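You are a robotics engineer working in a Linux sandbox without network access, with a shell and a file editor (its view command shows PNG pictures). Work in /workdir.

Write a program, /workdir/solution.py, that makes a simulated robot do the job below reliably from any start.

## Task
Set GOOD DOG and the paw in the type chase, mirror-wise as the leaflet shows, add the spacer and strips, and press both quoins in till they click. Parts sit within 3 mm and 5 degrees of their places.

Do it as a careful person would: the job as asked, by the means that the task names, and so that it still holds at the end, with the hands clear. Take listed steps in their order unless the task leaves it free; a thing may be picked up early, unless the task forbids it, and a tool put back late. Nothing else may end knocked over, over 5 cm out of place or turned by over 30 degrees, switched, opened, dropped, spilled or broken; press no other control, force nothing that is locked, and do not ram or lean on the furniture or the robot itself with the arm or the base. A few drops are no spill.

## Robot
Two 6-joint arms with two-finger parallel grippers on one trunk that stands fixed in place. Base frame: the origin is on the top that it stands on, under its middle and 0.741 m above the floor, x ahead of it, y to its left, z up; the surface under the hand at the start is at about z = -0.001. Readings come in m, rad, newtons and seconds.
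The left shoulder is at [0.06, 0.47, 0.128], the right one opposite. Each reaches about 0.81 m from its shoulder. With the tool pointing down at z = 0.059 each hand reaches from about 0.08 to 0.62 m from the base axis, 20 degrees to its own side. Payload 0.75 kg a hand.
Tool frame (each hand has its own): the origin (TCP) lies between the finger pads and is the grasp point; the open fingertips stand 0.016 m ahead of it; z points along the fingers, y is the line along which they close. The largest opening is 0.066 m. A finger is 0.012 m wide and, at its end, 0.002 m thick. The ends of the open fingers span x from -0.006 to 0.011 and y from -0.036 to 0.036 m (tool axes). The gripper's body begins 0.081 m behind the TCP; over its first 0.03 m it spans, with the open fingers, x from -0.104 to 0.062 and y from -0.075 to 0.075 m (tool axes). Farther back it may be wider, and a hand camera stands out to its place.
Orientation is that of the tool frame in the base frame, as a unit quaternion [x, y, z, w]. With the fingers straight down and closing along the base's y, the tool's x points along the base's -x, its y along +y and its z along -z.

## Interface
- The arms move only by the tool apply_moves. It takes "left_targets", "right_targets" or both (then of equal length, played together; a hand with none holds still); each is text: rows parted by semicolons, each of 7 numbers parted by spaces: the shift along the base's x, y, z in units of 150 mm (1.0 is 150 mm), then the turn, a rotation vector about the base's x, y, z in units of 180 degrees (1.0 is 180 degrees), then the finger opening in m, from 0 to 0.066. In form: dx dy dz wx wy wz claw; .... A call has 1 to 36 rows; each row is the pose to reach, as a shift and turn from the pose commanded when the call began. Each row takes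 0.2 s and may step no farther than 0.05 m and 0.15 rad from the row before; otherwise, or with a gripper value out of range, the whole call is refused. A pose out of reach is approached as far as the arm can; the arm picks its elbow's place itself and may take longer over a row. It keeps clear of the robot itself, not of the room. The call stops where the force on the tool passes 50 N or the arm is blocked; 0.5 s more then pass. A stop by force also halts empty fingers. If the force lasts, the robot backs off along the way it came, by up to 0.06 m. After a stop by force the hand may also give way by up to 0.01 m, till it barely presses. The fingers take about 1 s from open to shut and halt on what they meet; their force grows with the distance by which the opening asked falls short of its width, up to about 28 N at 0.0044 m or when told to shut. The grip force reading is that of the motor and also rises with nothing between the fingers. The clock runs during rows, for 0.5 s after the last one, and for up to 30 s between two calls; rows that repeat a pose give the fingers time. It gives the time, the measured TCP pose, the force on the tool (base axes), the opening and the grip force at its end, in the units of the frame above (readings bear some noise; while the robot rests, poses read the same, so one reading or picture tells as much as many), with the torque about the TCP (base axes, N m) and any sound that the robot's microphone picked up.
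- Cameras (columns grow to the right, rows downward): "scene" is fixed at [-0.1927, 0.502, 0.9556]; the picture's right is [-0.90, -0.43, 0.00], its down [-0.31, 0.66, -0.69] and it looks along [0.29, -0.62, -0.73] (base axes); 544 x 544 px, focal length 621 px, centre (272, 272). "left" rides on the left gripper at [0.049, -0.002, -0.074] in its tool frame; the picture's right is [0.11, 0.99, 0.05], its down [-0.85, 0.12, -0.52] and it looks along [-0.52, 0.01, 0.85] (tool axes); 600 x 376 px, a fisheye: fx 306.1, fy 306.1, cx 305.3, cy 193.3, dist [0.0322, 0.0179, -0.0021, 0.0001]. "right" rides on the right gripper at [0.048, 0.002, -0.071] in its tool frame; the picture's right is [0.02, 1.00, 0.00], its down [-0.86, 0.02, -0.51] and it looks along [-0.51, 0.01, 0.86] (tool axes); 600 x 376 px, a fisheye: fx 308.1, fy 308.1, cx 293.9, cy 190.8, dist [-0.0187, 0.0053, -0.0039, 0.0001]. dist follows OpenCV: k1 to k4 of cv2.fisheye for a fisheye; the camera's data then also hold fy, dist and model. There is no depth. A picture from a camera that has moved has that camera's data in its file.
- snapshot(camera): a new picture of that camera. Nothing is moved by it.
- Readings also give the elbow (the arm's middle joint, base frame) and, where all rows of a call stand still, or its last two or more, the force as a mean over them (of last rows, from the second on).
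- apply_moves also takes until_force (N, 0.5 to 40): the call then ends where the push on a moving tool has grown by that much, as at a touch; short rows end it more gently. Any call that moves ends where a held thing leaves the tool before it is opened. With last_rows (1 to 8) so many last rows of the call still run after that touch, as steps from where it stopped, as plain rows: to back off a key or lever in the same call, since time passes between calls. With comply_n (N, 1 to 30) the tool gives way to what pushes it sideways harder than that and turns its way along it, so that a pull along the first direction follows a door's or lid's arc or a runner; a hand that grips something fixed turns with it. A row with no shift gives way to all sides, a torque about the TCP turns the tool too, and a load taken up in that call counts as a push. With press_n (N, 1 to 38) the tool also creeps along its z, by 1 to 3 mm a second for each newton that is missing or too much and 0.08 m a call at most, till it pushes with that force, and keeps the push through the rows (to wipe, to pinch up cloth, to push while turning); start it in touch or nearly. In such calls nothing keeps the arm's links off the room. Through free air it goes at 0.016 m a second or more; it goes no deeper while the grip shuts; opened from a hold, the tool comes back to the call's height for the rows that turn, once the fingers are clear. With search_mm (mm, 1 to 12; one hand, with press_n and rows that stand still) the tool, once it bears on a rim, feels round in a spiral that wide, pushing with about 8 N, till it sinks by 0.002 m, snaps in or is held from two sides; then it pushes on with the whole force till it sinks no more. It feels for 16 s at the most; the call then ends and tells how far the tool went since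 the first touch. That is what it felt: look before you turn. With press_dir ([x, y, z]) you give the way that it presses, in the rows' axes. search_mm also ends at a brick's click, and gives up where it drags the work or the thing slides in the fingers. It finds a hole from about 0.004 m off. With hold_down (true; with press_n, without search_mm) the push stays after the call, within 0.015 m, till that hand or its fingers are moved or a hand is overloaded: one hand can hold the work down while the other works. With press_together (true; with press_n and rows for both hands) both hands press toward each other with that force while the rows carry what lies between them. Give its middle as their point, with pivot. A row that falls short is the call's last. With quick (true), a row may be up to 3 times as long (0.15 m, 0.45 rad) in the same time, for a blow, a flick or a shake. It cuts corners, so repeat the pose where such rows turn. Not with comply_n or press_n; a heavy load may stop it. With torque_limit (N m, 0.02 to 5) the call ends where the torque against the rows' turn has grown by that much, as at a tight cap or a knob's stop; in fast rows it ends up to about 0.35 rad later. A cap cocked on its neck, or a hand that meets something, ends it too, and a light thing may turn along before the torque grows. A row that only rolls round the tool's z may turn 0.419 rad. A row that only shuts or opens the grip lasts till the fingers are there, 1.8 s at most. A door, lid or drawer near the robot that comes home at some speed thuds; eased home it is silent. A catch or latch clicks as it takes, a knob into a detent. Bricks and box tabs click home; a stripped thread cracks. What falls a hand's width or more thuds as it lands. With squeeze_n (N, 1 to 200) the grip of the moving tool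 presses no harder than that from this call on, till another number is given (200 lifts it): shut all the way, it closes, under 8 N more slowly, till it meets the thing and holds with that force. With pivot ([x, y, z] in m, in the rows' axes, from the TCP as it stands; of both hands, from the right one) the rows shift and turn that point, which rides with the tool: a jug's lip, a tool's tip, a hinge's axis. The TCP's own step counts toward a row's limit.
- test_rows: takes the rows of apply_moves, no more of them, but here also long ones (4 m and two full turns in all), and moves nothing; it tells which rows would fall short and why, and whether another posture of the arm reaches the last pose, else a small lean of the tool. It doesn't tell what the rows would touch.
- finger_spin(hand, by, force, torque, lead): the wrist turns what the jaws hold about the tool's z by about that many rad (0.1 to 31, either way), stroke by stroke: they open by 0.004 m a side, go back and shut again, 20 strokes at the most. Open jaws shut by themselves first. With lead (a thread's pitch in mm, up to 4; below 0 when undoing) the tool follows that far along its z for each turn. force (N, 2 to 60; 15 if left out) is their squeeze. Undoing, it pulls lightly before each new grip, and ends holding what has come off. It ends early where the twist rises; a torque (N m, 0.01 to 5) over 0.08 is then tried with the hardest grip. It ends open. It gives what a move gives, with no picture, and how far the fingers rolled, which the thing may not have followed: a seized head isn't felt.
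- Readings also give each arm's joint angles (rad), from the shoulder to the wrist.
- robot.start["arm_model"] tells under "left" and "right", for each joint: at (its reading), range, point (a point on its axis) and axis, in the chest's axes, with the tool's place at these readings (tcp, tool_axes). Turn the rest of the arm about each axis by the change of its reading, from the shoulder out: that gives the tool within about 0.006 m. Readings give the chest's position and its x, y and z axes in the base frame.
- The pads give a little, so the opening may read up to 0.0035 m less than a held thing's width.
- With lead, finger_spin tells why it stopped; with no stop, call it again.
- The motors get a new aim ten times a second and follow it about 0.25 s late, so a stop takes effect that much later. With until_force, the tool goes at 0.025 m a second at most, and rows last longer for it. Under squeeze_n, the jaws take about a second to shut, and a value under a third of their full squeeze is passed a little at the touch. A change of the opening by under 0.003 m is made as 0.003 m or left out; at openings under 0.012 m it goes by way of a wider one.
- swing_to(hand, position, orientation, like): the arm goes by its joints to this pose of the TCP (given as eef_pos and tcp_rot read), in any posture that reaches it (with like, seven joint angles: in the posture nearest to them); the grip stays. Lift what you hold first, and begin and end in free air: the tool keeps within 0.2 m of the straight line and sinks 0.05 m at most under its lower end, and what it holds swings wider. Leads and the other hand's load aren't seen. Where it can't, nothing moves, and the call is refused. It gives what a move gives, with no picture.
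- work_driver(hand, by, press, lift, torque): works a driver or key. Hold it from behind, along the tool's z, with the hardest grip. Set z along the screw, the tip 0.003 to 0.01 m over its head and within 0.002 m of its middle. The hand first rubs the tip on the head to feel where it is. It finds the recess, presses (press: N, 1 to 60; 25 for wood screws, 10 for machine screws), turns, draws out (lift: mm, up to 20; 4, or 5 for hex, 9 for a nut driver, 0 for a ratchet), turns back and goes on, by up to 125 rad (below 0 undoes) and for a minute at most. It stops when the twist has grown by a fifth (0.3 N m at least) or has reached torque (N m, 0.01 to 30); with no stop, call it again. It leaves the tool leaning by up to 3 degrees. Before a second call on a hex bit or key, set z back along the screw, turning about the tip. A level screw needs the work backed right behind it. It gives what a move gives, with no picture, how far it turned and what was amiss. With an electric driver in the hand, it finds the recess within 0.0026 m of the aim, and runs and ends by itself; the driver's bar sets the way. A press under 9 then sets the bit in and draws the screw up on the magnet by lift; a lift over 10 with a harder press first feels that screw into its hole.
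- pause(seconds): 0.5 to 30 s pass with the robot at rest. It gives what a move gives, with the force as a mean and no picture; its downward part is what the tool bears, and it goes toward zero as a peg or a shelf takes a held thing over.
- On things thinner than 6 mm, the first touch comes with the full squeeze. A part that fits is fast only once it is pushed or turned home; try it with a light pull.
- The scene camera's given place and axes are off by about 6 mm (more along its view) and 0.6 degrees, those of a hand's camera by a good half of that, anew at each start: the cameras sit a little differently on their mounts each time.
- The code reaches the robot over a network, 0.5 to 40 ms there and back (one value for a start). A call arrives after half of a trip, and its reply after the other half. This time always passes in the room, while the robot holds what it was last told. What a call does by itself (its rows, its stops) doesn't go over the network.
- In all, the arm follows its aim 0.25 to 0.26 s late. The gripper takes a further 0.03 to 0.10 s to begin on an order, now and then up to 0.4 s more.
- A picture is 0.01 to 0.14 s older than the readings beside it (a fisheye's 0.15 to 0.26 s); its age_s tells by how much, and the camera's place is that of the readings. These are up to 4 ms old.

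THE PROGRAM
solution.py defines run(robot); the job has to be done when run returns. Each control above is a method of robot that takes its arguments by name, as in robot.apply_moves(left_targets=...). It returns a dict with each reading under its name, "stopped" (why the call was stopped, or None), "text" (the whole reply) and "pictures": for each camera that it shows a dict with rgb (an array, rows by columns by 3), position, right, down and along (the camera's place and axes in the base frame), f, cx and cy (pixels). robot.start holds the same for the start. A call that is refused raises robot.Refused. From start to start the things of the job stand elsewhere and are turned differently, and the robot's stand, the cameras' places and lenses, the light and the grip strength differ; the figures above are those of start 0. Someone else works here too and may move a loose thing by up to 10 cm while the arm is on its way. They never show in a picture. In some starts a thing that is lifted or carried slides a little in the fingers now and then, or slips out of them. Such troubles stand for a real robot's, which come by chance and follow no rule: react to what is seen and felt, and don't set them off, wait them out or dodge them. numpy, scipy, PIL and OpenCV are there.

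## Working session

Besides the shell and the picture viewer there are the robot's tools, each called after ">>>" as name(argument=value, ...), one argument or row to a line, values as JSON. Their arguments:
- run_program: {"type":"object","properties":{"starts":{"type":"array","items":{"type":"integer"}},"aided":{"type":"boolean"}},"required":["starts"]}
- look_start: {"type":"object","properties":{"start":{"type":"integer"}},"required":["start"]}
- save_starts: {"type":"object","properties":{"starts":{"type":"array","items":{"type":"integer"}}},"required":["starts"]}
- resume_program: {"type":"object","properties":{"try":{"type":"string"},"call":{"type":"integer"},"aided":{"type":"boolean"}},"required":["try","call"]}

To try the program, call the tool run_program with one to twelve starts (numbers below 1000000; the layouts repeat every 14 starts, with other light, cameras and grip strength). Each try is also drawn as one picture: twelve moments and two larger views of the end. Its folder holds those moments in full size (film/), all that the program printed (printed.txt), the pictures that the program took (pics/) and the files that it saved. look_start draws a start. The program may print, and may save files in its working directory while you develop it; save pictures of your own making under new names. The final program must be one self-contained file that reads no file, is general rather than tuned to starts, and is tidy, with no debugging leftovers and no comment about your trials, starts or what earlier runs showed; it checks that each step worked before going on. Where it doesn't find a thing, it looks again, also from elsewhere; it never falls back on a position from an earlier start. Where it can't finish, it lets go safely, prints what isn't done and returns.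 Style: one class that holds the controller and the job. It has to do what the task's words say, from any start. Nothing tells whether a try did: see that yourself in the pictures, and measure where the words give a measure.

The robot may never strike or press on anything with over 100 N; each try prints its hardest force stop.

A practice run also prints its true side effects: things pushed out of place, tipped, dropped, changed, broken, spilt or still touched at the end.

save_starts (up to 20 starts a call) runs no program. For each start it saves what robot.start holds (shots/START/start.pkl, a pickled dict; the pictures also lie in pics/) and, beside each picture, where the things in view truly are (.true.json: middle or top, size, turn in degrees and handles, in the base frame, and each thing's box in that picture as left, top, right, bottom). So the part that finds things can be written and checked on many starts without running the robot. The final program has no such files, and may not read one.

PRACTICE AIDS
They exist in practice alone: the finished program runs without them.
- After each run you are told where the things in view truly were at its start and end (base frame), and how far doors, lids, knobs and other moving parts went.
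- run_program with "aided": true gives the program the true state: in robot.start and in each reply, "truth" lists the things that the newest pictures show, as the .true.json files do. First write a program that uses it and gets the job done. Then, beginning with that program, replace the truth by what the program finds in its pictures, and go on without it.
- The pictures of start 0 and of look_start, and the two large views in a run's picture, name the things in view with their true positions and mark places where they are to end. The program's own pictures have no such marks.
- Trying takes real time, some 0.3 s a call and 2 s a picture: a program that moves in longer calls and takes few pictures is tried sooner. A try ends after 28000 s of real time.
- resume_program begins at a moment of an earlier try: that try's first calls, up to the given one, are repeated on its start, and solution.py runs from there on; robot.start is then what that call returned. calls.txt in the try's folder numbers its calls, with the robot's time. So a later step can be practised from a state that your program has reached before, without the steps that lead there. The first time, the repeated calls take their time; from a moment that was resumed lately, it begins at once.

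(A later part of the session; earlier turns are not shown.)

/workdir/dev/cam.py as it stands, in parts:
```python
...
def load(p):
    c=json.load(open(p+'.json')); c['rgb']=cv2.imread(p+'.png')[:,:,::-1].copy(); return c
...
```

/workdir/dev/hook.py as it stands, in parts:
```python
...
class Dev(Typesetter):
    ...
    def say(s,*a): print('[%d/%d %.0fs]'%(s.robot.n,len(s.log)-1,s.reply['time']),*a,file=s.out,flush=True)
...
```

>>> run_program(
  starts=[2,3,7,9,101,109,111,114,116,123,131,136],
  aided=true,
)

```text
start 2: the program ran to its end; ended at 50 s after 42 calls; force stops 0; side effects: none; picture: runs/009_start2/film.png
truly, at the start (base frame, m): letter d block middle [0.213, -0.42, 0.006], turned -99.0 degrees; letter o block middle [0.416, -0.047, 0.006], turned -9.0 degrees; letter o block middle [0.229, -0.225, 0.006], turned 115.0 degrees; letter g block middle [0.218, 0.044, 0.006], turned -117.0 degrees; paw type block middle [0.14, -0.276, 0.006], turned 110.0 degrees; letter g block middle [0.334, 0.057, 0.006], turned 177.0 degrees; letter o block middle [0.32, -0.035, 0.006], turned -83.0 degrees; letter d block middle [0.347, -0.438, 0.006], turned -27.0 degrees; blue line spacer middle [0.493, -0.124, 0.002], turned -79.0 degrees; short wooden strip middle [0.239, -0.313, 0.002], turned -76.0 degrees; long wooden strip middle [0.495, 0.01, 0.002], turned -112.0 degrees; short quoin middle [0.472, -0.235, 0.005], turned -92.0 degrees; long quoin middle [0.464, -0.29, 0.005], turned -57.0 degrees; carousel pole middle [0.312, 0.505, 0.054], turned -94.0 degrees; carousel pole middle [0.315, 0.541, 0.054], turned -94.0 degrees; carousel pole middle [0.276, 0.507, 0.054], turned -94.0 degrees
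truly, at the end (base frame, m): letter d block middle [0.213, -0.42, 0.006], turned -99.0 degrees; letter o block middle [0.416, -0.047, 0.006], turned -9.0 degrees; letter o block middle [0.229, -0.225, 0.006], turned 115.0 degrees; letter g block middle [0.218, 0.044, 0.006], turned -117.0 degrees; paw type block middle [0.14, -0.276, 0.006], turned 110.0 degrees; letter g block middle [0.334, 0.057, 0.006], turned 177.0 degrees; letter o block middle [0.32, -0.035, 0.006], turned -83.0 degrees; letter d block middle [0.347, -0.438, 0.006], turned -27.0 degrees; blue line spacer middle [0.493, -0.124, 0.002], turned -79.0 degrees; short wooden strip middle [0.239, -0.313, 0.002], turned -76.0 degrees; long wooden strip middle [0.495, 0.01, 0.002], turned -112.0 degrees; short quoin middle [0.472, -0.235, 0.005], turned -92.0 degrees; long quoin middle [0.464, -0.29, 0.005], turned -57.0 degrees; leaflet middle [0.628, -0.22, 0.122], turned -92.0 degrees; carousel pole middle [0.312, 0.505, 0.054], turned -94.0 degrees; carousel pole middle [0.315, 0.541, 0.054], turned -94.0 degrees
[  8.  -6.  37.  28. -17.  -5.  -6.   4.   1.] [ 0.81 -0.13  0.21] [ 345.98 -182.02    0.09   -1.63] 1.077 11
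real 42 cpu 3 looks 21

start 3: the program ran to its end; ended at 49 s after 42 calls; force stops 0; side effects: none; picture: runs/009_start3/film.png
truly, at the start (base frame, m): letter d block middle [0.27, -0.43, 0.01], turned -105.0 degrees; letter o block middle [0.327, -0.017, 0.01], turned 9.0 degrees; letter o block middle [0.366, -0.314, 0.01], turned 78.0 degrees; letter g block middle [0.215, -0.018, 0.01], turned -114.0 degrees; paw type block middle [0.179, -0.279, 0.01], turned 105.0 degrees; letter g block middle [0.247, -0.086, 0.01], turned -172.0 degrees; letter o block middle [0.251, -0.162, 0.01], turned -84.0 degrees; letter d block middle [0.314, -0.391, 0.01], turned 3.0 degrees; blue line spacer middle [0.375, 0.034, 0.006], turned -90.0 degrees; short wooden strip middle [0.462, -0.329, 0.006], turned -64.0 degrees; long wooden strip middle [0.446, -0.001, 0.006], turned -100.0 degrees; short quoin middle [0.455, -0.269, 0.009], turned -92.0 degrees; long quoin middle [0.393, -0.417, 0.009], turned -99.0 degrees; carousel pole middle [0.255, 0.523, 0.061], turned -87.0 degrees; carousel pole middle [0.253, 0.561, 0.061], turned -87.0 degrees; carousel deck middle [0.347, 0.38, 0.093], turned -87.0 degrees
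truly, at the end (base frame, m): letter d block middle [0.27, -0.43, 0.01], turned -105.0 degrees; letter o block middle [0.327, -0.017, 0.01], turned 9.0 degrees; letter o block middle [0.366, -0.314, 0.01], turned 78.0 degrees; letter g block middle [0.215, -0.018, 0.01], turned -114.0 degrees; paw type block middle [0.179, -0.279, 0.01], turned 105.0 degrees; letter g block middle [0.247, -0.086, 0.01], turned -172.0 degrees; letter o block middle [0.251, -0.162, 0.01], turned -84.0 degrees; letter d block middle [0.314, -0.391, 0.01], turned 3.0 degrees; blue line spacer middle [0.375, 0.034, 0.006], turned -90.0 degrees; short wooden strip middle [0.462, -0.329, 0.006], turned -64.0 degrees; long wooden strip middle [0.446, -0.001, 0.006], turned -100.0 degrees; short quoin middle [0.455, -0.269, 0.009], turned -92.0 degrees; long quoin middle [0.393, -0.417, 0.009], turned -99.0 degrees; leaflet middle [0.624, -0.148, 0.121], turned -84.0 degrees; carousel pole middle [0.255, 0.523, 0.061], turned -87.0 degrees; carousel pole middle [0.253, 0.561, 0.061], turned -87.0 degrees
[ 13.   5.   6. -12.  -2.  -2. -12.  -4.   9.] [ 0.65  0.28 -0.56] [ 374.3  -156.16    1.7    -1.52] 1.0822 11
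real 43 cpu 3 looks 21

start 7: the program ran to its end; ended at 48 s after 42 calls; force stops 0; side effects: none; picture: runs/009_start7/film.png
truly, at the start (base frame, m): letter d block middle [0.04, -0.311, 0.001], turned -61.0 degrees; letter o block middle [0.19, -0.138, 0.001], turned 10.0 degrees; letter o block middle [0.192, -0.263, 0.001], turned 49.0 degrees; letter g block middle [0.116, -0.061, 0.001], turned -125.0 degrees; paw type block middle [0.165, -0.314, 0.001], turned 127.0 degrees; letter g block middle [0.276, 0.082, 0.001], turned -175.0 degrees; letter o block middle [0.168, -0.055, 0.001], turned -71.0 degrees; letter d block middle [0.356, -0.337, 0.001], turned 34.0 degrees; blue line spacer middle [0.333, -0.006, -0.002], turned -102.0 degrees; short wooden strip middle [0.317, -0.328, -0.002], turned -102.0 degrees; long wooden strip middle [0.396, -0.051, -0.002], turned -124.0 degrees; short quoin middle [0.383, -0.264, 0.001], turned -97.0 degrees; long quoin middle [0.311, -0.429, 0.001], turned -120.0 degrees; carousel pole middle [0.286, 0.517, 0.052], turned -97.0 degrees; carousel pole middle [0.29, 0.553, 0.052], turned -97.0 degrees; carousel pole middle [0.249, 0.521, 0.052], turned -97.0 degrees
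truly, at the end (base frame, m): letter d block middle [0.04, -0.311, 0.001], turned -61.0 degrees; letter o block middle [0.19, -0.138, 0.001], turned 10.0 degrees; letter o block middle [0.192, -0.263, 0.001], turned 49.0 degrees; letter g block middle [0.116, -0.061, 0.001], turned -125.0 degrees; paw type block middle [0.165, -0.314, 0.001], turned 127.0 degrees; letter g block middle [0.276, 0.082, 0.001], turned -175.0 degrees; letter o block middle [0.168, -0.055, 0.001], turned -71.0 degrees; letter d block middle [0.356, -0.337, 0.001], turned 34.0 degrees; blue line spacer middle [0.333, -0.006, -0.002], turned -102.0 degrees; short wooden strip middle [0.317, -0.328, -0.002], turned -102.0 degrees; long wooden strip middle [0.396, -0.051, -0.002], turned -124.0 degrees; short quoin middle [0.383, -0.264, 0.001], turned -97.0 degrees; long quoin middle [0.311, -0.429, 0.001], turned -120.0 degrees; leaflet middle [0.547, -0.275, 0.121], turned -98.0 degrees; carousel pole middle [0.286, 0.517, 0.052], turned -97.0 degrees; carousel pole middle [0.29, 0.553, 0.052], turned -97.0 degrees
[  9.  -5. -57.   3.   7.  -1.  -6.   7.   7.] [0.76 0.31 0.1 ] [ 295.71 -182.75   -3.4    -1.71] 0.9338 11
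real 44 cpu 3 looks 21

start 9: the program ran to its end; ended at 49 s after 42 calls; force stops 0; side effects: none; picture: runs/009_start9/film.png
truly, at the start (base frame, m): letter d block middle [0.211, -0.271, 0.012], turned -97.0 degrees; letter o block middle [0.272, 0.005, 0.012], turned 37.0 degrees; letter o block middle [0.2, -0.186, 0.012], turned 60.0 degrees; letter g block middle [0.147, 0.019, 0.012], turned -87.0 degrees; paw type block middle [0.136, -0.21, 0.012], turned 124.0 degrees; letter g block middle [0.267, 0.077, 0.012], turned -169.0 degrees; letter o block middle [0.212, 0.013, 0.012], turned -62.0 degrees; letter d block middle [0.277, -0.283, 0.012], turned 28.0 degrees; blue line spacer middle [0.341, 0.062, 0.009], turned -74.0 degrees; short wooden strip middle [0.352, -0.282, 0.009], turned -117.0 degrees; long wooden strip middle [0.406, 0.084, 0.009], turned -85.0 degrees; short quoin middle [0.414, -0.281, 0.012], turned -119.0 degrees; long quoin middle [0.427, -0.349, 0.012], turned -49.0 degrees; carousel deck middle [0.317, 0.414, 0.091], turned -88.0 degrees; leaflet middle [0.59, 0.422, 0.131], turned -88.0 degrees; carousel ceiling middle [0.411, 0.602, 0.015], turned -88.0 degrees
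truly, at the end (base frame, m): letter d block middle [0.211, -0.271, 0.012], turned -97.0 degrees; letter o block middle [0.272, 0.005, 0.012], turned 37.0 degrees; letter o block middle [0.2, -0.186, 0.012], turned 60.0 degrees; letter g block middle [0.147, 0.019, 0.012], turned -87.0 degrees; paw type block middle [0.136, -0.21, 0.012], turned 124.0 degrees; letter g block middle [0.267, 0.077, 0.012], turned -169.0 degrees; letter o block middle [0.212, 0.013, 0.012], turned -62.0 degrees; letter d block middle [0.277, -0.283, 0.012], turned 28.0 degrees; blue line spacer middle [0.341, 0.062, 0.009], turned -74.0 degrees; short wooden strip middle [0.352, -0.282, 0.009], turned -117.0 degrees; long wooden strip middle [0.406, 0.084, 0.009], turned -85.0 degrees; short quoin middle [0.414, -0.281, 0.012], turned -119.0 degrees; long quoin middle [0.427, -0.349, 0.012], turned -49.0 degrees; leaflet middle [0.579, -0.107, 0.131], turned -88.0 degrees; carousel deck middle [0.317, 0.414, 0.091], turned -88.0 degrees; leaflet middle [0.59, 0.422, 0.131], turned -88.0 degrees
[-2.  2. 33. -2. 25. -1. -8.  3.  2.] [ 0.71 -0.41  0.6 ] [ 331.13 -120.91    8.14   -1.53] 1.0663 11
real 48 cpu 3 looks 21

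start 101: the program ran to its end; ended at 51 s after 42 calls; force stops 0; side effects: none; picture: runs/009_start101/film.png
truly, at the start (base frame, m): letter d block middle [0.27, -0.43, 0.01], turned -105.0 degrees; letter o block middle [0.327, -0.017, 0.01], turned 9.0 degrees; letter o block middle [0.366, -0.314, 0.01], turned 78.0 degrees; letter g block middle [0.215, -0.018, 0.01], turned -114.0 degrees; paw type block middle [0.179, -0.279, 0.01], turned 105.0 degrees; letter g block middle [0.247, -0.086, 0.01], turned -172.0 degrees; letter o block middle [0.251, -0.162, 0.01], turned -84.0 degrees; letter d block middle [0.314, -0.391, 0.01], turned 3.0 degrees; blue line spacer middle [0.375, 0.034, 0.006], turned -90.0 degrees; short wooden strip middle [0.462, -0.329, 0.006], turned -64.0 degrees; long wooden strip middle [0.446, -0.001, 0.006], turned -100.0 degrees; short quoin middle [0.455, -0.269, 0.009], turned -92.0 degrees; long quoin middle [0.393, -0.417, 0.009], turned -99.0 degrees; carousel pole middle [0.255, 0.523, 0.061], turned -87.0 degrees; carousel deck middle [0.347, 0.38, 0.093], turned -87.0 degrees; carousel pole middle [0.253, 0.561, 0.061], turned -87.0 degrees
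truly, at the end (base frame, m): letter d block middle [0.27, -0.43, 0.01], turned -105.0 degrees; letter o block middle [0.327, -0.017, 0.01], turned 9.0 degrees; letter o block middle [0.366, -0.314, 0.01], turned 78.0 degrees; letter g block middle [0.215, -0.018, 0.01], turned -114.0 degrees; paw type block middle [0.179, -0.279, 0.01], turned 105.0 degrees; letter g block middle [0.247, -0.086, 0.01], turned -172.0 degrees; letter o block middle [0.251, -0.162, 0.01], turned -84.0 degrees; letter d block middle [0.314, -0.391, 0.01], turned 3.0 degrees; blue line spacer middle [0.375, 0.034, 0.006], turned -90.0 degrees; short wooden strip middle [0.462, -0.329, 0.006], turned -64.0 degrees; long wooden strip middle [0.446, -0.001, 0.006], turned -100.0 degrees; short quoin middle [0.455, -0.269, 0.009], turned -92.0 degrees; long quoin middle [0.393, -0.417, 0.009], turned -99.0 degrees; leaflet middle [0.624, -0.148, 0.121], turned -84.0 degrees; carousel pole middle [0.255, 0.523, 0.061], turned -87.0 degrees; carousel deck middle [0.347, 0.38, 0.093], turned -87.0 degrees
[ -5.  11.   8. -15.   3.   2.  -3.  -1.  -2.] [ 0.54 -0.05 -0.21] [ 372.15 -157.69    3.9    -1.52] 1.079 11
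real 47 cpu 3 looks 21

start 109: the program ran to its end; ended at 49 s after 43 calls; force stops 0; side effects: none; picture: runs/009_start109/film.png
truly, at the start (base frame, m): letter d block middle [0.068, -0.242, 0.005], turned -67.0 degrees; letter o block middle [0.405, -0.112, 0.005], turned -27.0 degrees; letter o block middle [0.216, -0.299, 0.005], turned 61.0 degrees; letter g block middle [0.185, 0.055, 0.005], turned -89.0 degrees; paw type block middle [0.128, -0.269, 0.005], turned 93.0 degrees; letter g block middle [0.283, 0.083, 0.005], turned 177.0 degrees; letter o block middle [0.146, -0.124, 0.005], turned -116.0 degrees; letter d block middle [0.182, -0.361, 0.005], turned 1.0 degrees; blue line spacer middle [0.356, 0.07, 0.002], turned -97.0 degrees; short wooden strip middle [0.356, -0.272, 0.002], turned -112.0 degrees; long wooden strip middle [0.467, 0.049, 0.002], turned -115.0 degrees; short quoin middle [0.413, -0.26, 0.004], turned -90.0 degrees; long quoin middle [0.381, -0.37, 0.004], turned -69.0 degrees; red card dog middle [0.262, 0.178, 0.007], turned -89.0 degrees; blue card dog middle [0.31, 0.179, 0.007], turned 84.0 degrees; green card dog middle [0.214, 0.18, 0.007], turned -89.0 degrees
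truly, at the end (base frame, m): letter d block middle [0.068, -0.242, 0.005], turned -67.0 degrees; letter o block middle [0.405, -0.112, 0.005], turned -27.0 degrees; letter o block middle [0.216, -0.299, 0.005], turned 61.0 degrees; letter g block middle [0.185, 0.055, 0.005], turned -89.0 degrees; paw type block middle [0.128, -0.269, 0.005], turned 93.0 degrees; letter g block middle [0.283, 0.083, 0.005], turned 177.0 degrees; letter o block middle [0.146, -0.124, 0.005], turned -116.0 degrees; letter d block middle [0.182, -0.361, 0.005], turned 1.0 degrees; blue line spacer middle [0.356, 0.07, 0.002], turned -97.0 degrees; short wooden strip middle [0.356, -0.272, 0.002], turned -112.0 degrees; long wooden strip middle [0.467, 0.049, 0.002], turned -115.0 degrees; short quoin middle [0.413, -0.26, 0.004], turned -90.0 degrees; long quoin middle [0.381, -0.37, 0.004], turned -69.0 degrees; leaflet middle [0.558, -0.276, 0.12], turned -98.0 degrees; blue card dog middle [0.31, 0.179, 0.007], turned 84.0 degrees; red card dog middle [0.262, 0.178, 0.007], turned -89.0 degrees
[16. -5. 31.  8. 11. -6. -5. -3. -1.] [0.41 0.21 0.7 ] [ 316.42 -134.66   -1.81   -1.61] 1.0282 11
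real 46 cpu 3 looks 21

start 111: the program ran to its end; ended at 50 s after 42 calls; force stops 0; side effects: none; picture: runs/009_start111/film.png
truly, at the start (base frame, m): letter d block middle [0.195, -0.327, 0.005], turned -92.0 degrees; letter o block middle [0.164, -0.089, 0.005], turned 13.0 degrees; letter o block middle [0.162, -0.239, 0.005], turned 123.0 degrees; letter g block middle [0.216, 0.077, 0.005], turned -84.0 degrees; paw type block middle [0.227, -0.245, 0.005], turned 64.0 degrees; letter g block middle [0.198, 0.03, 0.005], turned 170.0 degrees; letter o block middle [0.188, -0.037, 0.005], turned -100.0 degrees; letter d block middle [0.276, -0.389, 0.005], turned 23.0 degrees; blue line spacer middle [0.359, 0.041, 0.002], turned -75.0 degrees; short wooden strip middle [0.424, -0.336, 0.002], turned -72.0 degrees; long wooden strip middle [0.414, -0.074, 0.002], turned -103.0 degrees; short quoin middle [0.395, -0.241, 0.004], turned -81.0 degrees; long quoin middle [0.379, -0.414, 0.004], turned -60.0 degrees; carousel deck middle [0.328, 0.391, 0.087], turned -90.0 degrees; carousel pole middle [0.242, 0.54, 0.055], turned -90.0 degrees; carousel ceiling middle [0.429, 0.576, 0.008], turned -90.0 degrees
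truly, at the end (base frame, m): letter d block middle [0.195, -0.327, 0.005], turned -92.0 degrees; letter o block middle [0.164, -0.089, 0.005], turned 13.0 degrees; letter o block middle [0.162, -0.239, 0.005], turned 123.0 degrees; letter g block middle [0.216, 0.077, 0.005], turned -84.0 degrees; paw type block middle [0.227, -0.245, 0.005], turned 64.0 degrees; letter g block middle [0.198, 0.03, 0.005], turned 170.0 degrees; letter o block middle [0.188, -0.037, 0.005], turned -100.0 degrees; letter d block middle [0.276, -0.389, 0.005], turned 23.0 degrees; blue line spacer middle [0.359, 0.041, 0.002], turned -75.0 degrees; short wooden strip middle [0.424, -0.336, 0.002], turned -72.0 degrees; long wooden strip middle [0.414, -0.074, 0.002], turned -103.0 degrees; short quoin middle [0.395, -0.241, 0.004], turned -81.0 degrees; long quoin middle [0.379, -0.414, 0.004], turned -60.0 degrees; leaflet middle [0.566, -0.183, 0.117], turned -88.0 degrees; carousel deck middle [0.328, 0.391, 0.087], turned -90.0 degrees; carousel pole middle [0.242, 0.54, 0.055], turned -90.0 degrees
[ -0.  -7. -27.  17.  89.   2.  -4.  12.   3.] [ 0.94  0.22 -0.86] [ 326.65 -151.54    1.11   -1.58] 1.0524 11
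real 46 cpu 3 looks 21

start 114: the program ran to its end; ended at 51 s after 42 calls; force stops 0; side effects: none; picture: runs/009_start114/film.png
truly, at the start (base frame, m): letter d block middle [0.213, -0.42, 0.006], turned -99.0 degrees; letter o block middle [0.416, -0.047, 0.006], turned -9.0 degrees; letter o block middle [0.229, -0.225, 0.006], turned 115.0 degrees; letter g block middle [0.218, 0.044, 0.006], turned -117.0 degrees; paw type block middle [0.14, -0.276, 0.006], turned 110.0 degrees; letter g block middle [0.334, 0.057, 0.006], turned 177.0 degrees; letter o block middle [0.32, -0.035, 0.006], turned -83.0 degrees; letter d block middle [0.347, -0.438, 0.006], turned -27.0 degrees; blue line spacer middle [0.493, -0.124, 0.002], turned -79.0 degrees; short wooden strip middle [0.239, -0.313, 0.002], turned -76.0 degrees; long wooden strip middle [0.495, 0.01, 0.002], turned -112.0 degrees; short quoin middle [0.472, -0.235, 0.005], turned -92.0 degrees; long quoin middle [0.464, -0.29, 0.005], turned -57.0 degrees; carousel pole middle [0.312, 0.505, 0.054], turned -94.0 degrees; carousel pole middle [0.315, 0.541, 0.054], turned -94.0 degrees; carousel pole middle [0.276, 0.507, 0.054], turned -94.0 degrees
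truly, at the end (base frame, m): letter d block middle [0.213, -0.42, 0.006], turned -99.0 degrees; letter o block middle [0.416, -0.047, 0.006], turned -9.0 degrees; letter o block middle [0.229, -0.225, 0.006], turned 115.0 degrees; letter g block middle [0.218, 0.044, 0.006], turned -117.0 degrees; paw type block middle [0.14, -0.276, 0.006], turned 110.0 degrees; letter g block middle [0.334, 0.057, 0.006], turned 177.0 degrees; letter o block middle [0.32, -0.035, 0.006], turned -83.0 degrees; letter d block middle [0.347, -0.438, 0.006], turned -27.0 degrees; blue line spacer middle [0.493, -0.124, 0.002], turned -79.0 degrees; short wooden strip middle [0.239, -0.313, 0.002], turned -76.0 degrees; long wooden strip middle [0.495, 0.01, 0.002], turned -112.0 degrees; short quoin middle [0.472, -0.235, 0.005], turned -92.0 degrees; long quoin middle [0.464, -0.29, 0.005], turned -57.0 degrees; leaflet middle [0.628, -0.22, 0.122], turned -92.0 degrees; carousel pole middle [0.312, 0.505, 0.054], turned -94.0 degrees; carousel pole middle [0.315, 0.541, 0.054], turned -94.0 degrees
[  0.   1.  40.  28. -12.  -2.  -3.   7.   3.] [ 0.81  0.47 -0.37] [ 343.54 -183.5     0.6    -1.63] 1.0739 11
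real 44 cpu 3 looks 21

start 116: the program ran to its end; ended at 50 s after 42 calls; force stops 0; side effects: none; picture: runs/009_start116/film.png
truly, at the start (base frame, m): letter d block middle [0.059, -0.306, 0.005], turned -90.0 degrees; letter o block middle [0.154, -0.132, 0.005], turned 26.0 degrees; letter o block middle [0.257, -0.285, 0.005], turned 94.0 degrees; letter g block middle [0.141, -0.057, 0.005], turned -57.0 degrees; paw type block middle [0.18, -0.225, 0.005], turned 58.0 degrees; letter g block middle [0.203, -0.02, 0.005], turned 164.0 degrees; letter o block middle [0.317, -0.033, 0.005], turned -82.0 degrees; letter d block middle [0.192, -0.402, 0.005], turned 19.0 degrees; blue line spacer middle [0.406, 0.056, 0.002], turned -98.0 degrees; short wooden strip middle [0.323, -0.294, 0.002], turned -93.0 degrees; long wooden strip middle [0.419, -0.076, 0.002], turned -83.0 degrees; short quoin middle [0.412, -0.171, 0.004], turned -80.0 degrees; long quoin middle [0.336, -0.407, 0.004], turned -65.0 degrees; carousel ceiling middle [0.425, 0.566, 0.009], turned -92.0 degrees; carousel pole middle [0.237, 0.534, 0.057], turned -92.0 degrees; carousel deck middle [0.319, 0.384, 0.089], turned -92.0 degrees
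truly, at the end (base frame, m): letter d block middle [0.059, -0.306, 0.005], turned -90.0 degrees; letter o block middle [0.154, -0.132, 0.005], turned 26.0 degrees; letter o block middle [0.257, -0.285, 0.005], turned 94.0 degrees; letter g block middle [0.141, -0.057, 0.005], turned -57.0 degrees; paw type block middle [0.18, -0.225, 0.005], turned 58.0 degrees; letter g block middle [0.203, -0.02, 0.005], turned 164.0 degrees; letter o block middle [0.317, -0.033, 0.005], turned -82.0 degrees; letter d block middle [0.192, -0.402, 0.005], turned 19.0 degrees; blue line spacer middle [0.406, 0.056, 0.002], turned -98.0 degrees; short wooden strip middle [0.323, -0.294, 0.002], turned -93.0 degrees; long wooden strip middle [0.419, -0.076, 0.002], turned -83.0 degrees; short quoin middle [0.412, -0.171, 0.004], turned -80.0 degrees; long quoin middle [0.336, -0.407, 0.004], turned -65.0 degrees; leaflet middle [0.552, -0.104, 0.121], turned -91.0 degrees; carousel ceiling middle [0.425, 0.566, 0.009], turned -92.0 degrees; carousel pole middle [0.237, 0.534, 0.057], turned -92.0 degrees
[ -7.  13. -22.   7.  -4.   1. -14.   8.  -1.] [0.5  0.29 0.49] [ 306.12 -158.8     1.62   -1.6 ] 0.9832 11
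real 46 cpu 3 looks 21

start 123: the program ran to its end; ended at 49 s after 42 calls; force stops 0; side effects: none; picture: runs/009_start123/film.png
truly, at the start (base frame, m): letter d block middle [0.068, -0.242, 0.005], turned -67.0 degrees; letter o block middle [0.405, -0.112, 0.005], turned -27.0 degrees; letter o block middle [0.216, -0.299, 0.005], turned 61.0 degrees; letter g block middle [0.185, 0.055, 0.005], turned -89.0 degrees; paw type block middle [0.128, -0.269, 0.005], turned 93.0 degrees; letter g block middle [0.283, 0.083, 0.005], turned 177.0 degrees; letter o block middle [0.146, -0.124, 0.005], turned -116.0 degrees; letter d block middle [0.182, -0.361, 0.005], turned 1.0 degrees; blue line spacer middle [0.356, 0.07, 0.002], turned -97.0 degrees; short wooden strip middle [0.356, -0.272, 0.002], turned -112.0 degrees; long wooden strip middle [0.467, 0.049, 0.002], turned -115.0 degrees; short quoin middle [0.413, -0.26, 0.004], turned -90.0 degrees; long quoin middle [0.381, -0.37, 0.004], turned -69.0 degrees; carousel pole middle [0.268, 0.552, 0.053], turned -93.0 degrees; carousel deck middle [0.347, 0.399, 0.084], turned -93.0 degrees; carousel pole middle [0.27, 0.588, 0.053], turned -93.0 degrees
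truly, at the end (base frame, m): letter d block middle [0.068, -0.242, 0.005], turned -67.0 degrees; letter o block middle [0.405, -0.112, 0.005], turned -27.0 degrees; letter o block middle [0.216, -0.299, 0.005], turned 61.0 degrees; letter g block middle [0.185, 0.055, 0.005], turned -89.0 degrees; paw type block middle [0.128, -0.269, 0.005], turned 93.0 degrees; letter g block middle [0.283, 0.083, 0.005], turned 177.0 degrees; letter o block middle [0.146, -0.124, 0.005], turned -116.0 degrees; letter d block middle [0.182, -0.361, 0.005], turned 1.0 degrees; blue line spacer middle [0.356, 0.07, 0.002], turned -97.0 degrees; short wooden strip middle [0.356, -0.272, 0.002], turned -112.0 degrees; long wooden strip middle [0.467, 0.049, 0.002], turned -115.0 degrees; short quoin middle [0.413, -0.26, 0.004], turned -90.0 degrees; long quoin middle [0.381, -0.37, 0.004], turned -69.0 degrees; leaflet middle [0.558, -0.276, 0.12], turned -98.0 degrees; carousel pole middle [0.268, 0.552, 0.053], turned -93.0 degrees; carousel deck middle [0.347, 0.399, 0.084], turned -93.0 degrees
[ 2. -0. 32.  8. 21.  1. -5. -1.  3.] [ 0.6  -0.08 -0.02] [ 315.86 -135.81   -0.46   -1.62] 1.0288 11
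real 46 cpu 3 looks 21

start 131: the program ran to its end; ended at 48 s after 42 calls; force stops 0; side effects: none; picture: runs/009_start131/film.png
truly, at the start (base frame, m): letter d block middle [0.114, -0.323, 0.003], turned -84.0 degrees; letter o block middle [0.202, -0.149, 0.003], turned 15.0 degrees; letter o block middle [0.155, -0.275, 0.003], turned 111.0 degrees; letter g block middle [0.272, -0.054, 0.003], turned -82.0 degrees; paw type block middle [0.169, -0.203, 0.003], turned 115.0 degrees; letter g block middle [0.321, -0.055, 0.003], turned -150.0 degrees; letter o block middle [0.283, -0.002, 0.003], turned -98.0 degrees; letter d block middle [0.248, -0.438, 0.003], turned -8.0 degrees; blue line spacer middle [0.351, 0.042, 0.001], turned -102.0 degrees; short wooden strip middle [0.234, -0.297, 0.001], turned -131.0 degrees; long wooden strip middle [0.416, 0.042, 0.001], turned -59.0 degrees; short quoin middle [0.408, -0.27, 0.003], turned -118.0 degrees; long quoin middle [0.402, -0.393, 0.003], turned -70.0 degrees; carousel pole middle [0.282, 0.528, 0.054], turned -96.0 degrees; carousel pole middle [0.286, 0.564, 0.054], turned -96.0 degrees; carousel pole middle [0.246, 0.532, 0.054], turned -96.0 degrees
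truly, at the end (base frame, m): letter d block middle [0.114, -0.323, 0.003], turned -84.0 degrees; letter o block middle [0.202, -0.149, 0.003], turned 15.0 degrees; letter o block middle [0.155, -0.275, 0.003], turned 111.0 degrees; letter g block middle [0.272, -0.054, 0.003], turned -82.0 degrees; paw type block middle [0.169, -0.203, 0.003], turned 115.0 degrees; letter g block middle [0.321, -0.055, 0.003], turned -150.0 degrees; letter o block middle [0.283, -0.002, 0.003], turned -98.0 degrees; letter d block middle [0.248, -0.438, 0.003], turned -8.0 degrees; blue line spacer middle [0.351, 0.042, 0.001], turned -102.0 degrees; short wooden strip middle [0.234, -0.297, 0.001], turned -131.0 degrees; long wooden strip middle [0.416, 0.042, 0.001], turned -59.0 degrees; short quoin middle [0.408, -0.27, 0.003], turned -118.0 degrees; long quoin middle [0.402, -0.393, 0.003], turned -70.0 degrees; leaflet middle [0.542, -0.306, 0.119], turned -97.0 degrees; carousel pole middle [0.282, 0.528, 0.054], turned -96.0 degrees; carousel pole middle [0.286, 0.564, 0.054], turned -96.0 degrees
[-10.  16.   3.  -1. -65.   5.  -5.   0.  -2.] [-0.22  0.23  0.87] [ 292.48 -166.29   -0.6    -1.67] 0.9458 11
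real 45 cpu 3 looks 21

start 136: the program ran to its end; ended at 58 s after 43 calls; force stops 1, the hardest at 151 N; side effects: none; picture: runs/009_start136/film.png
truly, at the start (base frame, m): letter d block middle [0.128, -0.314, 0.001], turned -106.0 degrees; letter o block middle [0.257, -0.117, 0.001], turned -22.0 degrees; letter o block middle [0.197, -0.271, 0.001], turned 89.0 degrees; letter g block middle [0.332, 0.052, 0.001], turned -83.0 degrees; paw type block middle [0.155, -0.247, 0.001], turned 105.0 degrees; letter g block middle [0.226, -0.041, 0.001], turned -166.0 degrees; letter o block middle [0.18, -0.114, 0.001], turned -81.0 degrees; letter d block middle [0.318, -0.421, 0.001], turned 12.0 degrees; blue line spacer middle [0.384, -0.037, -0.002], turned -86.0 degrees; short wooden strip middle [0.384, -0.401, -0.002], turned -114.0 degrees; long wooden strip middle [0.448, -0.042, -0.002], turned -115.0 degrees; short quoin middle [0.368, -0.317, 0.001], turned -122.0 degrees; long quoin middle [0.285, -0.488, 0.001], turned -107.0 degrees; red card dog middle [0.295, 0.118, 0.005], turned -93.0 degrees; blue card dog middle [0.344, 0.116, 0.005], turned 80.0 degrees; green card dog middle [0.248, 0.124, 0.005], turned -93.0 degrees
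truly, at the end (base frame, m): letter d block middle [0.128, -0.314, 0.001], turned -106.0 degrees; letter o block middle [0.257, -0.117, 0.001], turned -22.0 degrees; letter o block middle [0.197, -0.271, 0.001], turned 89.0 degrees; letter g block middle [0.332, 0.052, 0.001], turned -83.0 degrees; paw type block middle [0.155, -0.247, 0.001], turned 105.0 degrees; letter g block middle [0.226, -0.041, 0.001], turned -166.0 degrees; letter o block middle [0.18, -0.114, 0.001], turned -81.0 degrees; letter d block middle [0.318, -0.421, 0.001], turned 12.0 degrees; blue line spacer middle [0.384, -0.037, -0.002], turned -86.0 degrees; short wooden strip middle [0.384, -0.401, -0.002], turned -114.0 degrees; long wooden strip middle [0.448, -0.042, -0.002], turned -115.0 degrees; short quoin middle [0.368, -0.317, 0.001], turned -122.0 degrees; long quoin middle [0.285, -0.488, 0.001], turned -107.0 degrees; leaflet middle [0.605, -0.199, 0.122], turned -93.0 degrees; red card dog middle [0.295, 0.118, 0.005], turned -93.0 degrees; blue card dog middle [0.344, 0.116, 0.005], turned 80.0 degrees
[ -2.  -1.  35.  22. -19.  -0.  -3.   5.   1.] [-0.22  0.3  -0.06] [ 325.89 -198.48   -2.85   -1.68] 0.9372 11
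real 48 cpu 4 looks 21
```

```bash
cd /workdir/dev
cat > t.py <<'E'
import pickle,glob,numpy as np
for f in sorted(glob.glob('../runs/00[89]*/log.pkl')):
    D=pickle.load(open(f,'rb')); k=0
    for n,name,a,o in D['calls']:
        if o.get('stopped') and k<2: k+=1; print(f[12:-8],n,o['stopped'][8:130],o['right_elbow'],o['right_joint angles'][:2],o['right_contact_force'])
    if '136' in f or '109' in f:
        print(D['start']['left_eef_pos'],D['start']['right_eef_pos'],[ (o['left_eef_pos'],o['right_eef_pos'],o['left_contact_force']) for n,name,a,o in D['calls'][:2]])
E
python3 t.py; python3 -c "
import cv2,numpy as np
a=cv2.imread('../runs/009_start136/film.png'); b=cv2.imread('../runs/008_start0/film.png')
cv2.imwrite('../v/a.png',np.vstack([a[:600],b[400:600]]))"
```

```text
start0 31 in row 6 (right hand): the arm was blocked (upper arm on something outside); the commanded pose is now the measured one [0.0531, -0.521, 0.4301] [1.442, -0.365] [-0.5, -3.2, -1.9]
start0 33 in row 4 (right hand): the arm was blocked (upper arm on something outside); the commanded pose is now the measured one [0.049, -0.518, 0.43] [1.342, -0.36] [1.6, -1.1, -2.7]
start4 31 in row 7 (right hand): the arm was blocked (upper arm on something outside); the commanded pose is now the measured one [0.0509, -0.549, 0.4231] [1.454, -0.459] [-0.2, -2.7, -2.7]
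start101 31 in row 8 (right hand): the arm was blocked (upper arm on something outside); the commanded pose is now the measured one [0.0471, -0.573, 0.4162] [1.447, -0.543] [-0.2, -2.2, -3.1]
start109 6 in row 7 (left hand): the arm was blocked (hand on the other arm); the commanded pose is now the measured one [0.1809, -0.3119, 0.361] [0.916, 0.511] [3.0, 2.3, 2.3]
start109 28 in row 1 (right hand): the arm was blocked (hand on the other arm); the commanded pose is now the measured one [0.1472, -0.334, 0.387] [1.002, 0.363] [-4.5, -6.7, -5.0]
[0.2879, -0.0033, 0.2039] [0.3113, -0.4056, 0.2389] [([0.2876, -0.0029, 0.2259], [0.3114, -0.4058, 0.2389], [-2.5, 4.3, -0.5]), ([0.2877, -0.003, 0.226], [0.3123, -0.1719, 0.269], [-0.3, 3.0, 0.1])]
start111 31 in row 7 (right hand): the arm was blocked (upper arm on something outside); the commanded pose is now the measured one [0.05, -0.5451, 0.424] [1.445, -0.445] [-0.2, -0.4, -2.2]
start114 31 in row 8 (right hand): the arm was blocked (upper arm on something outside); the commanded pose is now the measured one [0.049, -0.5659, 0.4182] [1.456, -0.518] [-0.5, -3.9, -2.8]
start116 31 in row 7 (right hand): the arm was blocked (upper arm on something outside); the commanded pose is now the measured one [0.0501, -0.5489, 0.423] [1.449, -0.459] [-0.1, -2.0, -2.5]
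start123 31 in row 6 (right hand): the arm was blocked (upper arm on something outside); the commanded pose is now the measured one [0.0539, -0.525, 0.429] [1.454, -0.377] [-0.5, -2.5, -2.0]
start123 33 in row 3 (right hand): the arm was blocked (upper arm on something outside); the commanded pose is now the measured one [0.0529, -0.5241, 0.4289] [1.435, -0.374] [-0.3, -1.3, -2.3]
start131 31 in row 7 (right hand): the arm was blocked (upper arm on something outside); the commanded pose is now the measured one [0.0511, -0.5448, 0.4239] [1.452, -0.447] [0.1, -3.1, -2.8]
start131 33 in row 4 (right hand): the arm was blocked (upper arm on something outside); the commanded pose is now the measured one [0.044, -0.5411, 0.4249] [1.354, -0.435] [0.7, 1.1, -0.3]
start136 40 in row 4 (right hand): the force on the tool passed its limit at 151 N (the readings are from after the stop); the command [0.2649, -0.4961, 0.3537] [-0.126, 0.545] [-1.0, 0.2, 5.2]
[0.2875, -0.0148, 0.2005] [0.2933, -0.3932, 0.3012] [([0.287, -0.0136, 0.2082], [0.2933, -0.3932, 0.3012], [0.0, -0.5, 1.4]), ([0.2867, -0.0136, 0.2056], [0.3089, -0.1741, 0.2659], [2.4, -4.1, 2.7])]
start2 31 in row 8 (right hand): the arm was blocked (upper arm on something outside); the commanded pose is now the measured one [0.0489, -0.5659, 0.418] [1.461, -0.518] [0.7, -0.2, -2.5]
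start3 31 in row 8 (right hand): the arm was blocked (upper arm on something outside); the commanded pose is now the measured one [0.0471, -0.5741, 0.416] [1.45, -0.545] [0.1, 0.1, -2.7]
start7 31 in row 7 (right hand): the arm was blocked (upper arm on something outside); the commanded pose is now the measured one [0.051, -0.558, 0.4211] [1.468, -0.489] [-0.1, -1.3, -1.7]
start7 33 in row 3 (right hand): the arm was blocked; the commanded pose is now the measured one [0.0439, -0.5539, 0.422] [1.382, -0.478] [-0.3, 0.1, -1.2]
start9 31 in row 6 (right hand): the arm was blocked (upper arm on something outside); the commanded pose is now the measured one [0.052, -0.527, 0.428] [1.44, -0.386] [-1.4, -2.3, -2.1]
start9 33 in row 3 (right hand): the arm was blocked (upper arm on something outside); the commanded pose is now the measured one [0.0491, -0.526, 0.429] [1.37, -0.382] [-0.9, -3.0, -2.2]
```

View /workdir/v/a.png

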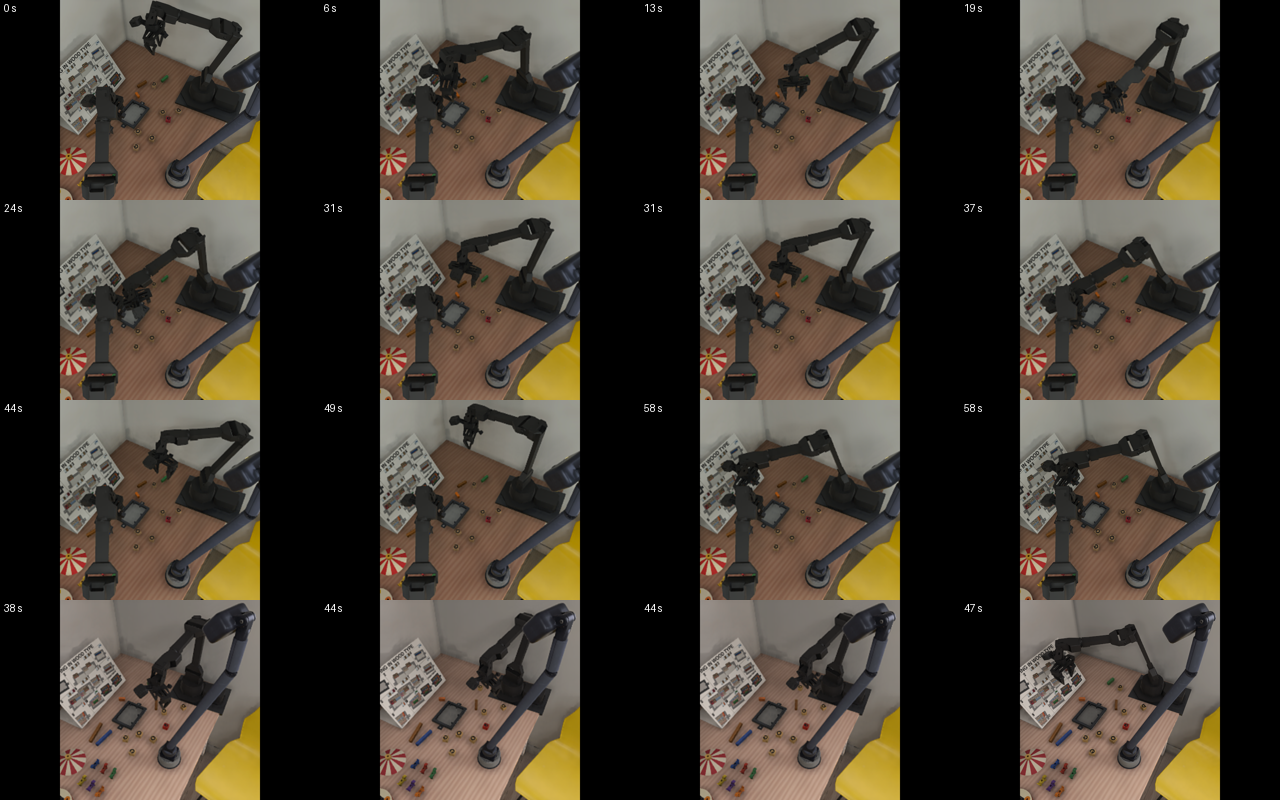

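```bash
cd /workdir/dev; cat > t.py <<'E'
import pickle,glob,numpy as np,re
seen=set()
for f in ['../runs/009_start136/log.pkl','../runs/009_start109/log.pkl','../runs/008_start0/log.pkl']:
    D=pickle.load(open(f,'rb'))
    for n,name,a,o in D['calls']:
        ex=[l for l in o['text'].split('\n') if not re.match(r'(time|left_|right_|chest|taken|right joints allow|left joints allow)',l)]
        if ex and (n<33 or '136' in f): print(f[12:-8],n,len(list(a.values())[0].split(';')),ex,o['stopped'] is not None,o['right_eef_pos'],[k for k in o if not re.match(r'(time|left_|right_|chest|text|stopped)',k)])
E
python3 t.py | cut -c1-700; cat ../runs/009_start136/trace.txt | cut -c1-70
```

```text
start136 1 25 ['left hand out of reach, approached as far as the arm can: row 1 (row 1: the arm is stretched; short by 0.019 m and 0.0 rad)'] False [0.2933, -0.3932, 0.3012] ['left hand out of reach, approached as far as the arm can', "left joints allow a turn about the tool's z of"]
start136 6 7 ['right hand out of reach, approached as far as the arm can: row 2 (row 2: the arm would meet the other arm; short by 0.004 m and 0.0 rad)'] False [0.2701, -0.1294, 0.2737] ['right hand out of reach, approached as far as the arm can', "right joints allow a turn about the tool's z of"]
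start136 24 14 ['right hand out of reach, approached as far as the arm can: row 13 (row 13: the arm would meet the other arm; short by 0.006 m and 0.035 rad)'] False [0.3766, -0.0612, 0.1069] ['right hand out of reach, approached as far as the arm can', "right joints allow a turn about the tool's z of"]
start136 26 7 ['right hand out of reach, approached as far as the arm can: row 1 (row 1: the arm would meet the other arm; short by 0.033 m and 0.052 rad)'] False [0.377, -0.0609, 0.1073] ['right hand out of reach, approached as far as the arm can', "right joints allow a turn about the tool's z of"]
start136 28 11 ['right hand out of reach, approached as far as the arm can: row 6 (row 6: the arm would meet the other arm; short by 0.026 m and 0.035 rad)'] False [0.3504, -0.0779, 0.082] ['right hand out of reach, approached as far as the arm can', "right joints allow a turn about the tool's z of"]
start136 40 10 ['stops so far: 1, the hardest at 151 N', 'stopped in row 4 (right hand): the force on the tool passed its limit at 151 N (the readings are from after the stop); the commanded pose is now the measured one'] True [0.5776, -0.5412, 0.1591] ["right joints allow a turn about the tool's z of", 'stops so far']
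start136 42 17 ['stops so far: 1, the hardest at 151 N'] False [0.4353, -0.1839, 0.1658] ["right joints allow a turn about the tool's z of", 'stops so far']
start109 1 25 ['left hand out of reach, approached as far as the arm can: row 1 (row 1: the arm is stretched; short by 0.005 m and 0.0 rad)'] False [0.3114, -0.4058, 0.2389] ['left hand out of reach, approached as far as the arm can', "left joints allow a turn about the tool's z of"]
start109 6 7 ['stops so far: 1', 'stopped in row 7 (left hand): the arm was blocked (hand on the other arm); the commanded pose is now the measured one'] True [0.3457, -0.0937, 0.273] ["right joints allow a turn about the tool's z of", 'stops so far']
start109 8 6 ['stops so far: 1'] False [0.3169, -0.1453, 0.1778] ["right joints allow a turn about the tool's z of", 'stops so far']
start109 10 10 ['stops so far: 1'] False [0.3237, -0.1833, 0.1144] ["right joints allow a turn about the tool's z of", 'stops so far']
start109 12 10 ['stops so far: 1'] False [0.3354, -0.1401, 0.0725] ["right joints allow a turn about the tool's z of", 'stops so far']
start109 14 9 ['stops so far: 1'] False [0.2892, -0.1262, 0.1071] ["right joints allow a turn about the tool's z of", 'stops so far']
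start109 16 10 ['stops so far: 1'] False [0.3209, -0.1223, 0.0754] ["right joints allow a turn about the tool's z of", 'stops so far']
start109 18 9 ['stops so far: 1'] False [0.3136, -0.1006, 0.1205] ["right joints allow a turn about the tool's z of", 'stops so far']
start109 20 9 ['stops so far: 1'] False [0.3053, -0.1389, 0.0896] ["right joints allow a turn about the tool's z of", 'stops so far']
start109 22 15 ['stops so far: 1'] False [0.3209, -0.1767, 0.1845] ["right joints allow a turn about the tool's z of", 'stops so far']
start109 24 14 ['right hand out of reach, approached as far as the arm can: row 10 (row 10: the arm would meet the other arm; short by 0.014 m and 0.087 rad)', 'stops so far: 1'] False [0.3927, -0.0683, 0.1743] ['right hand out of reach, approached as far as the arm can', "right joints allow a turn about the tool's z of", 'stops so far']
start109 26 8 ['stops so far: 1'] False [0.3244, -0.076, 0.1674] ["right joints allow a turn about the tool's z of", 'stops so far']
start109 28 9 ['stops so far: 2', 'stopped in row 1 (right hand): the arm was blocked (hand on the other arm); the commanded pose is now the measured one'] True [0.3229, -0.0777, 0.1673] ["right joints allow a turn about the tool's z of", 'stops so far']
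start109 30 10 ['stops so far: 2'] False [0.1185, -0.1464, 0.1936] ["right joints allow a turn about the tool's z of", 'stops so far']
start109 32 7 ['the right upper arm leant on something, up to 58 N', 'hardest press of base, trunk or arm so far: 55 N', 'stops so far: 3', 'stopped in row 6 (right hand): the arm was blocked (upper arm on something outside); the commanded pose is now the measured one'] True [0.1031, -0.2338, 0.1922] ["right joints allow a turn about the tool's z of", 'the right upper arm leant on something, up to 58 N', 'hardest press of base, trunk or arm so far', 'stops so far']
start0 31 8 ['the right upper arm leant on something, up to 56 N', 'hardest press of base, trunk or arm so far: 56 N', 'stops so far: 1', 'stopped in row 6 (right hand): the arm was blocked (upper arm on something outside); the commanded pose is now the measured one'] True [0.1086, -0.2324, 0.174] ["right joints allow a turn about the tool's z of", 'the right upper arm leant on something, up to 56 N', 'hardest press of base, trunk or arm so far', 'stops so far']
[25/11 34s] 430 20 0.2 [-37.01 -52.67 -56.11] None [ 100.95 -218.88  2
[27/12 35s] 310 20 0.1 [ 74.56 -65.14 -58.65] None [  76.95 -242.88  2
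[29/13 37s] 170 10 0 [177.23 -82.48 -84.92] None [  52.95 -260.53  276
[31/14 41s] 110 -140 0 [163.09 -56.04 -31.66] None [  28.95 -236.53  3
[33/15 44s] 80 -290 0 [153.62 -52.04  23.3 ] None [   4.95 -212.53  27
[35/16 46s] 210 -290 0 [181.58 -69.05   3.42] None [ -19.05 -188.53  2
[37/17 49s] 220 -420 0 [ 174.79 -106.08   21.68] None [ -43.05 -164.53
[39/18 52s] 330 -380 0 [ 168.93 -105.42   -3.2 ] None [ -67.05 -140.53
[41/19 54s] 440 -370 0 [ 140.49 -163.64   -7.8 ] stopped in row 4 (rig
[43/20 58s] 440 -180 0 [-5.89 -2.47 -2.13] None [ -43.05 -164.53  237.
```

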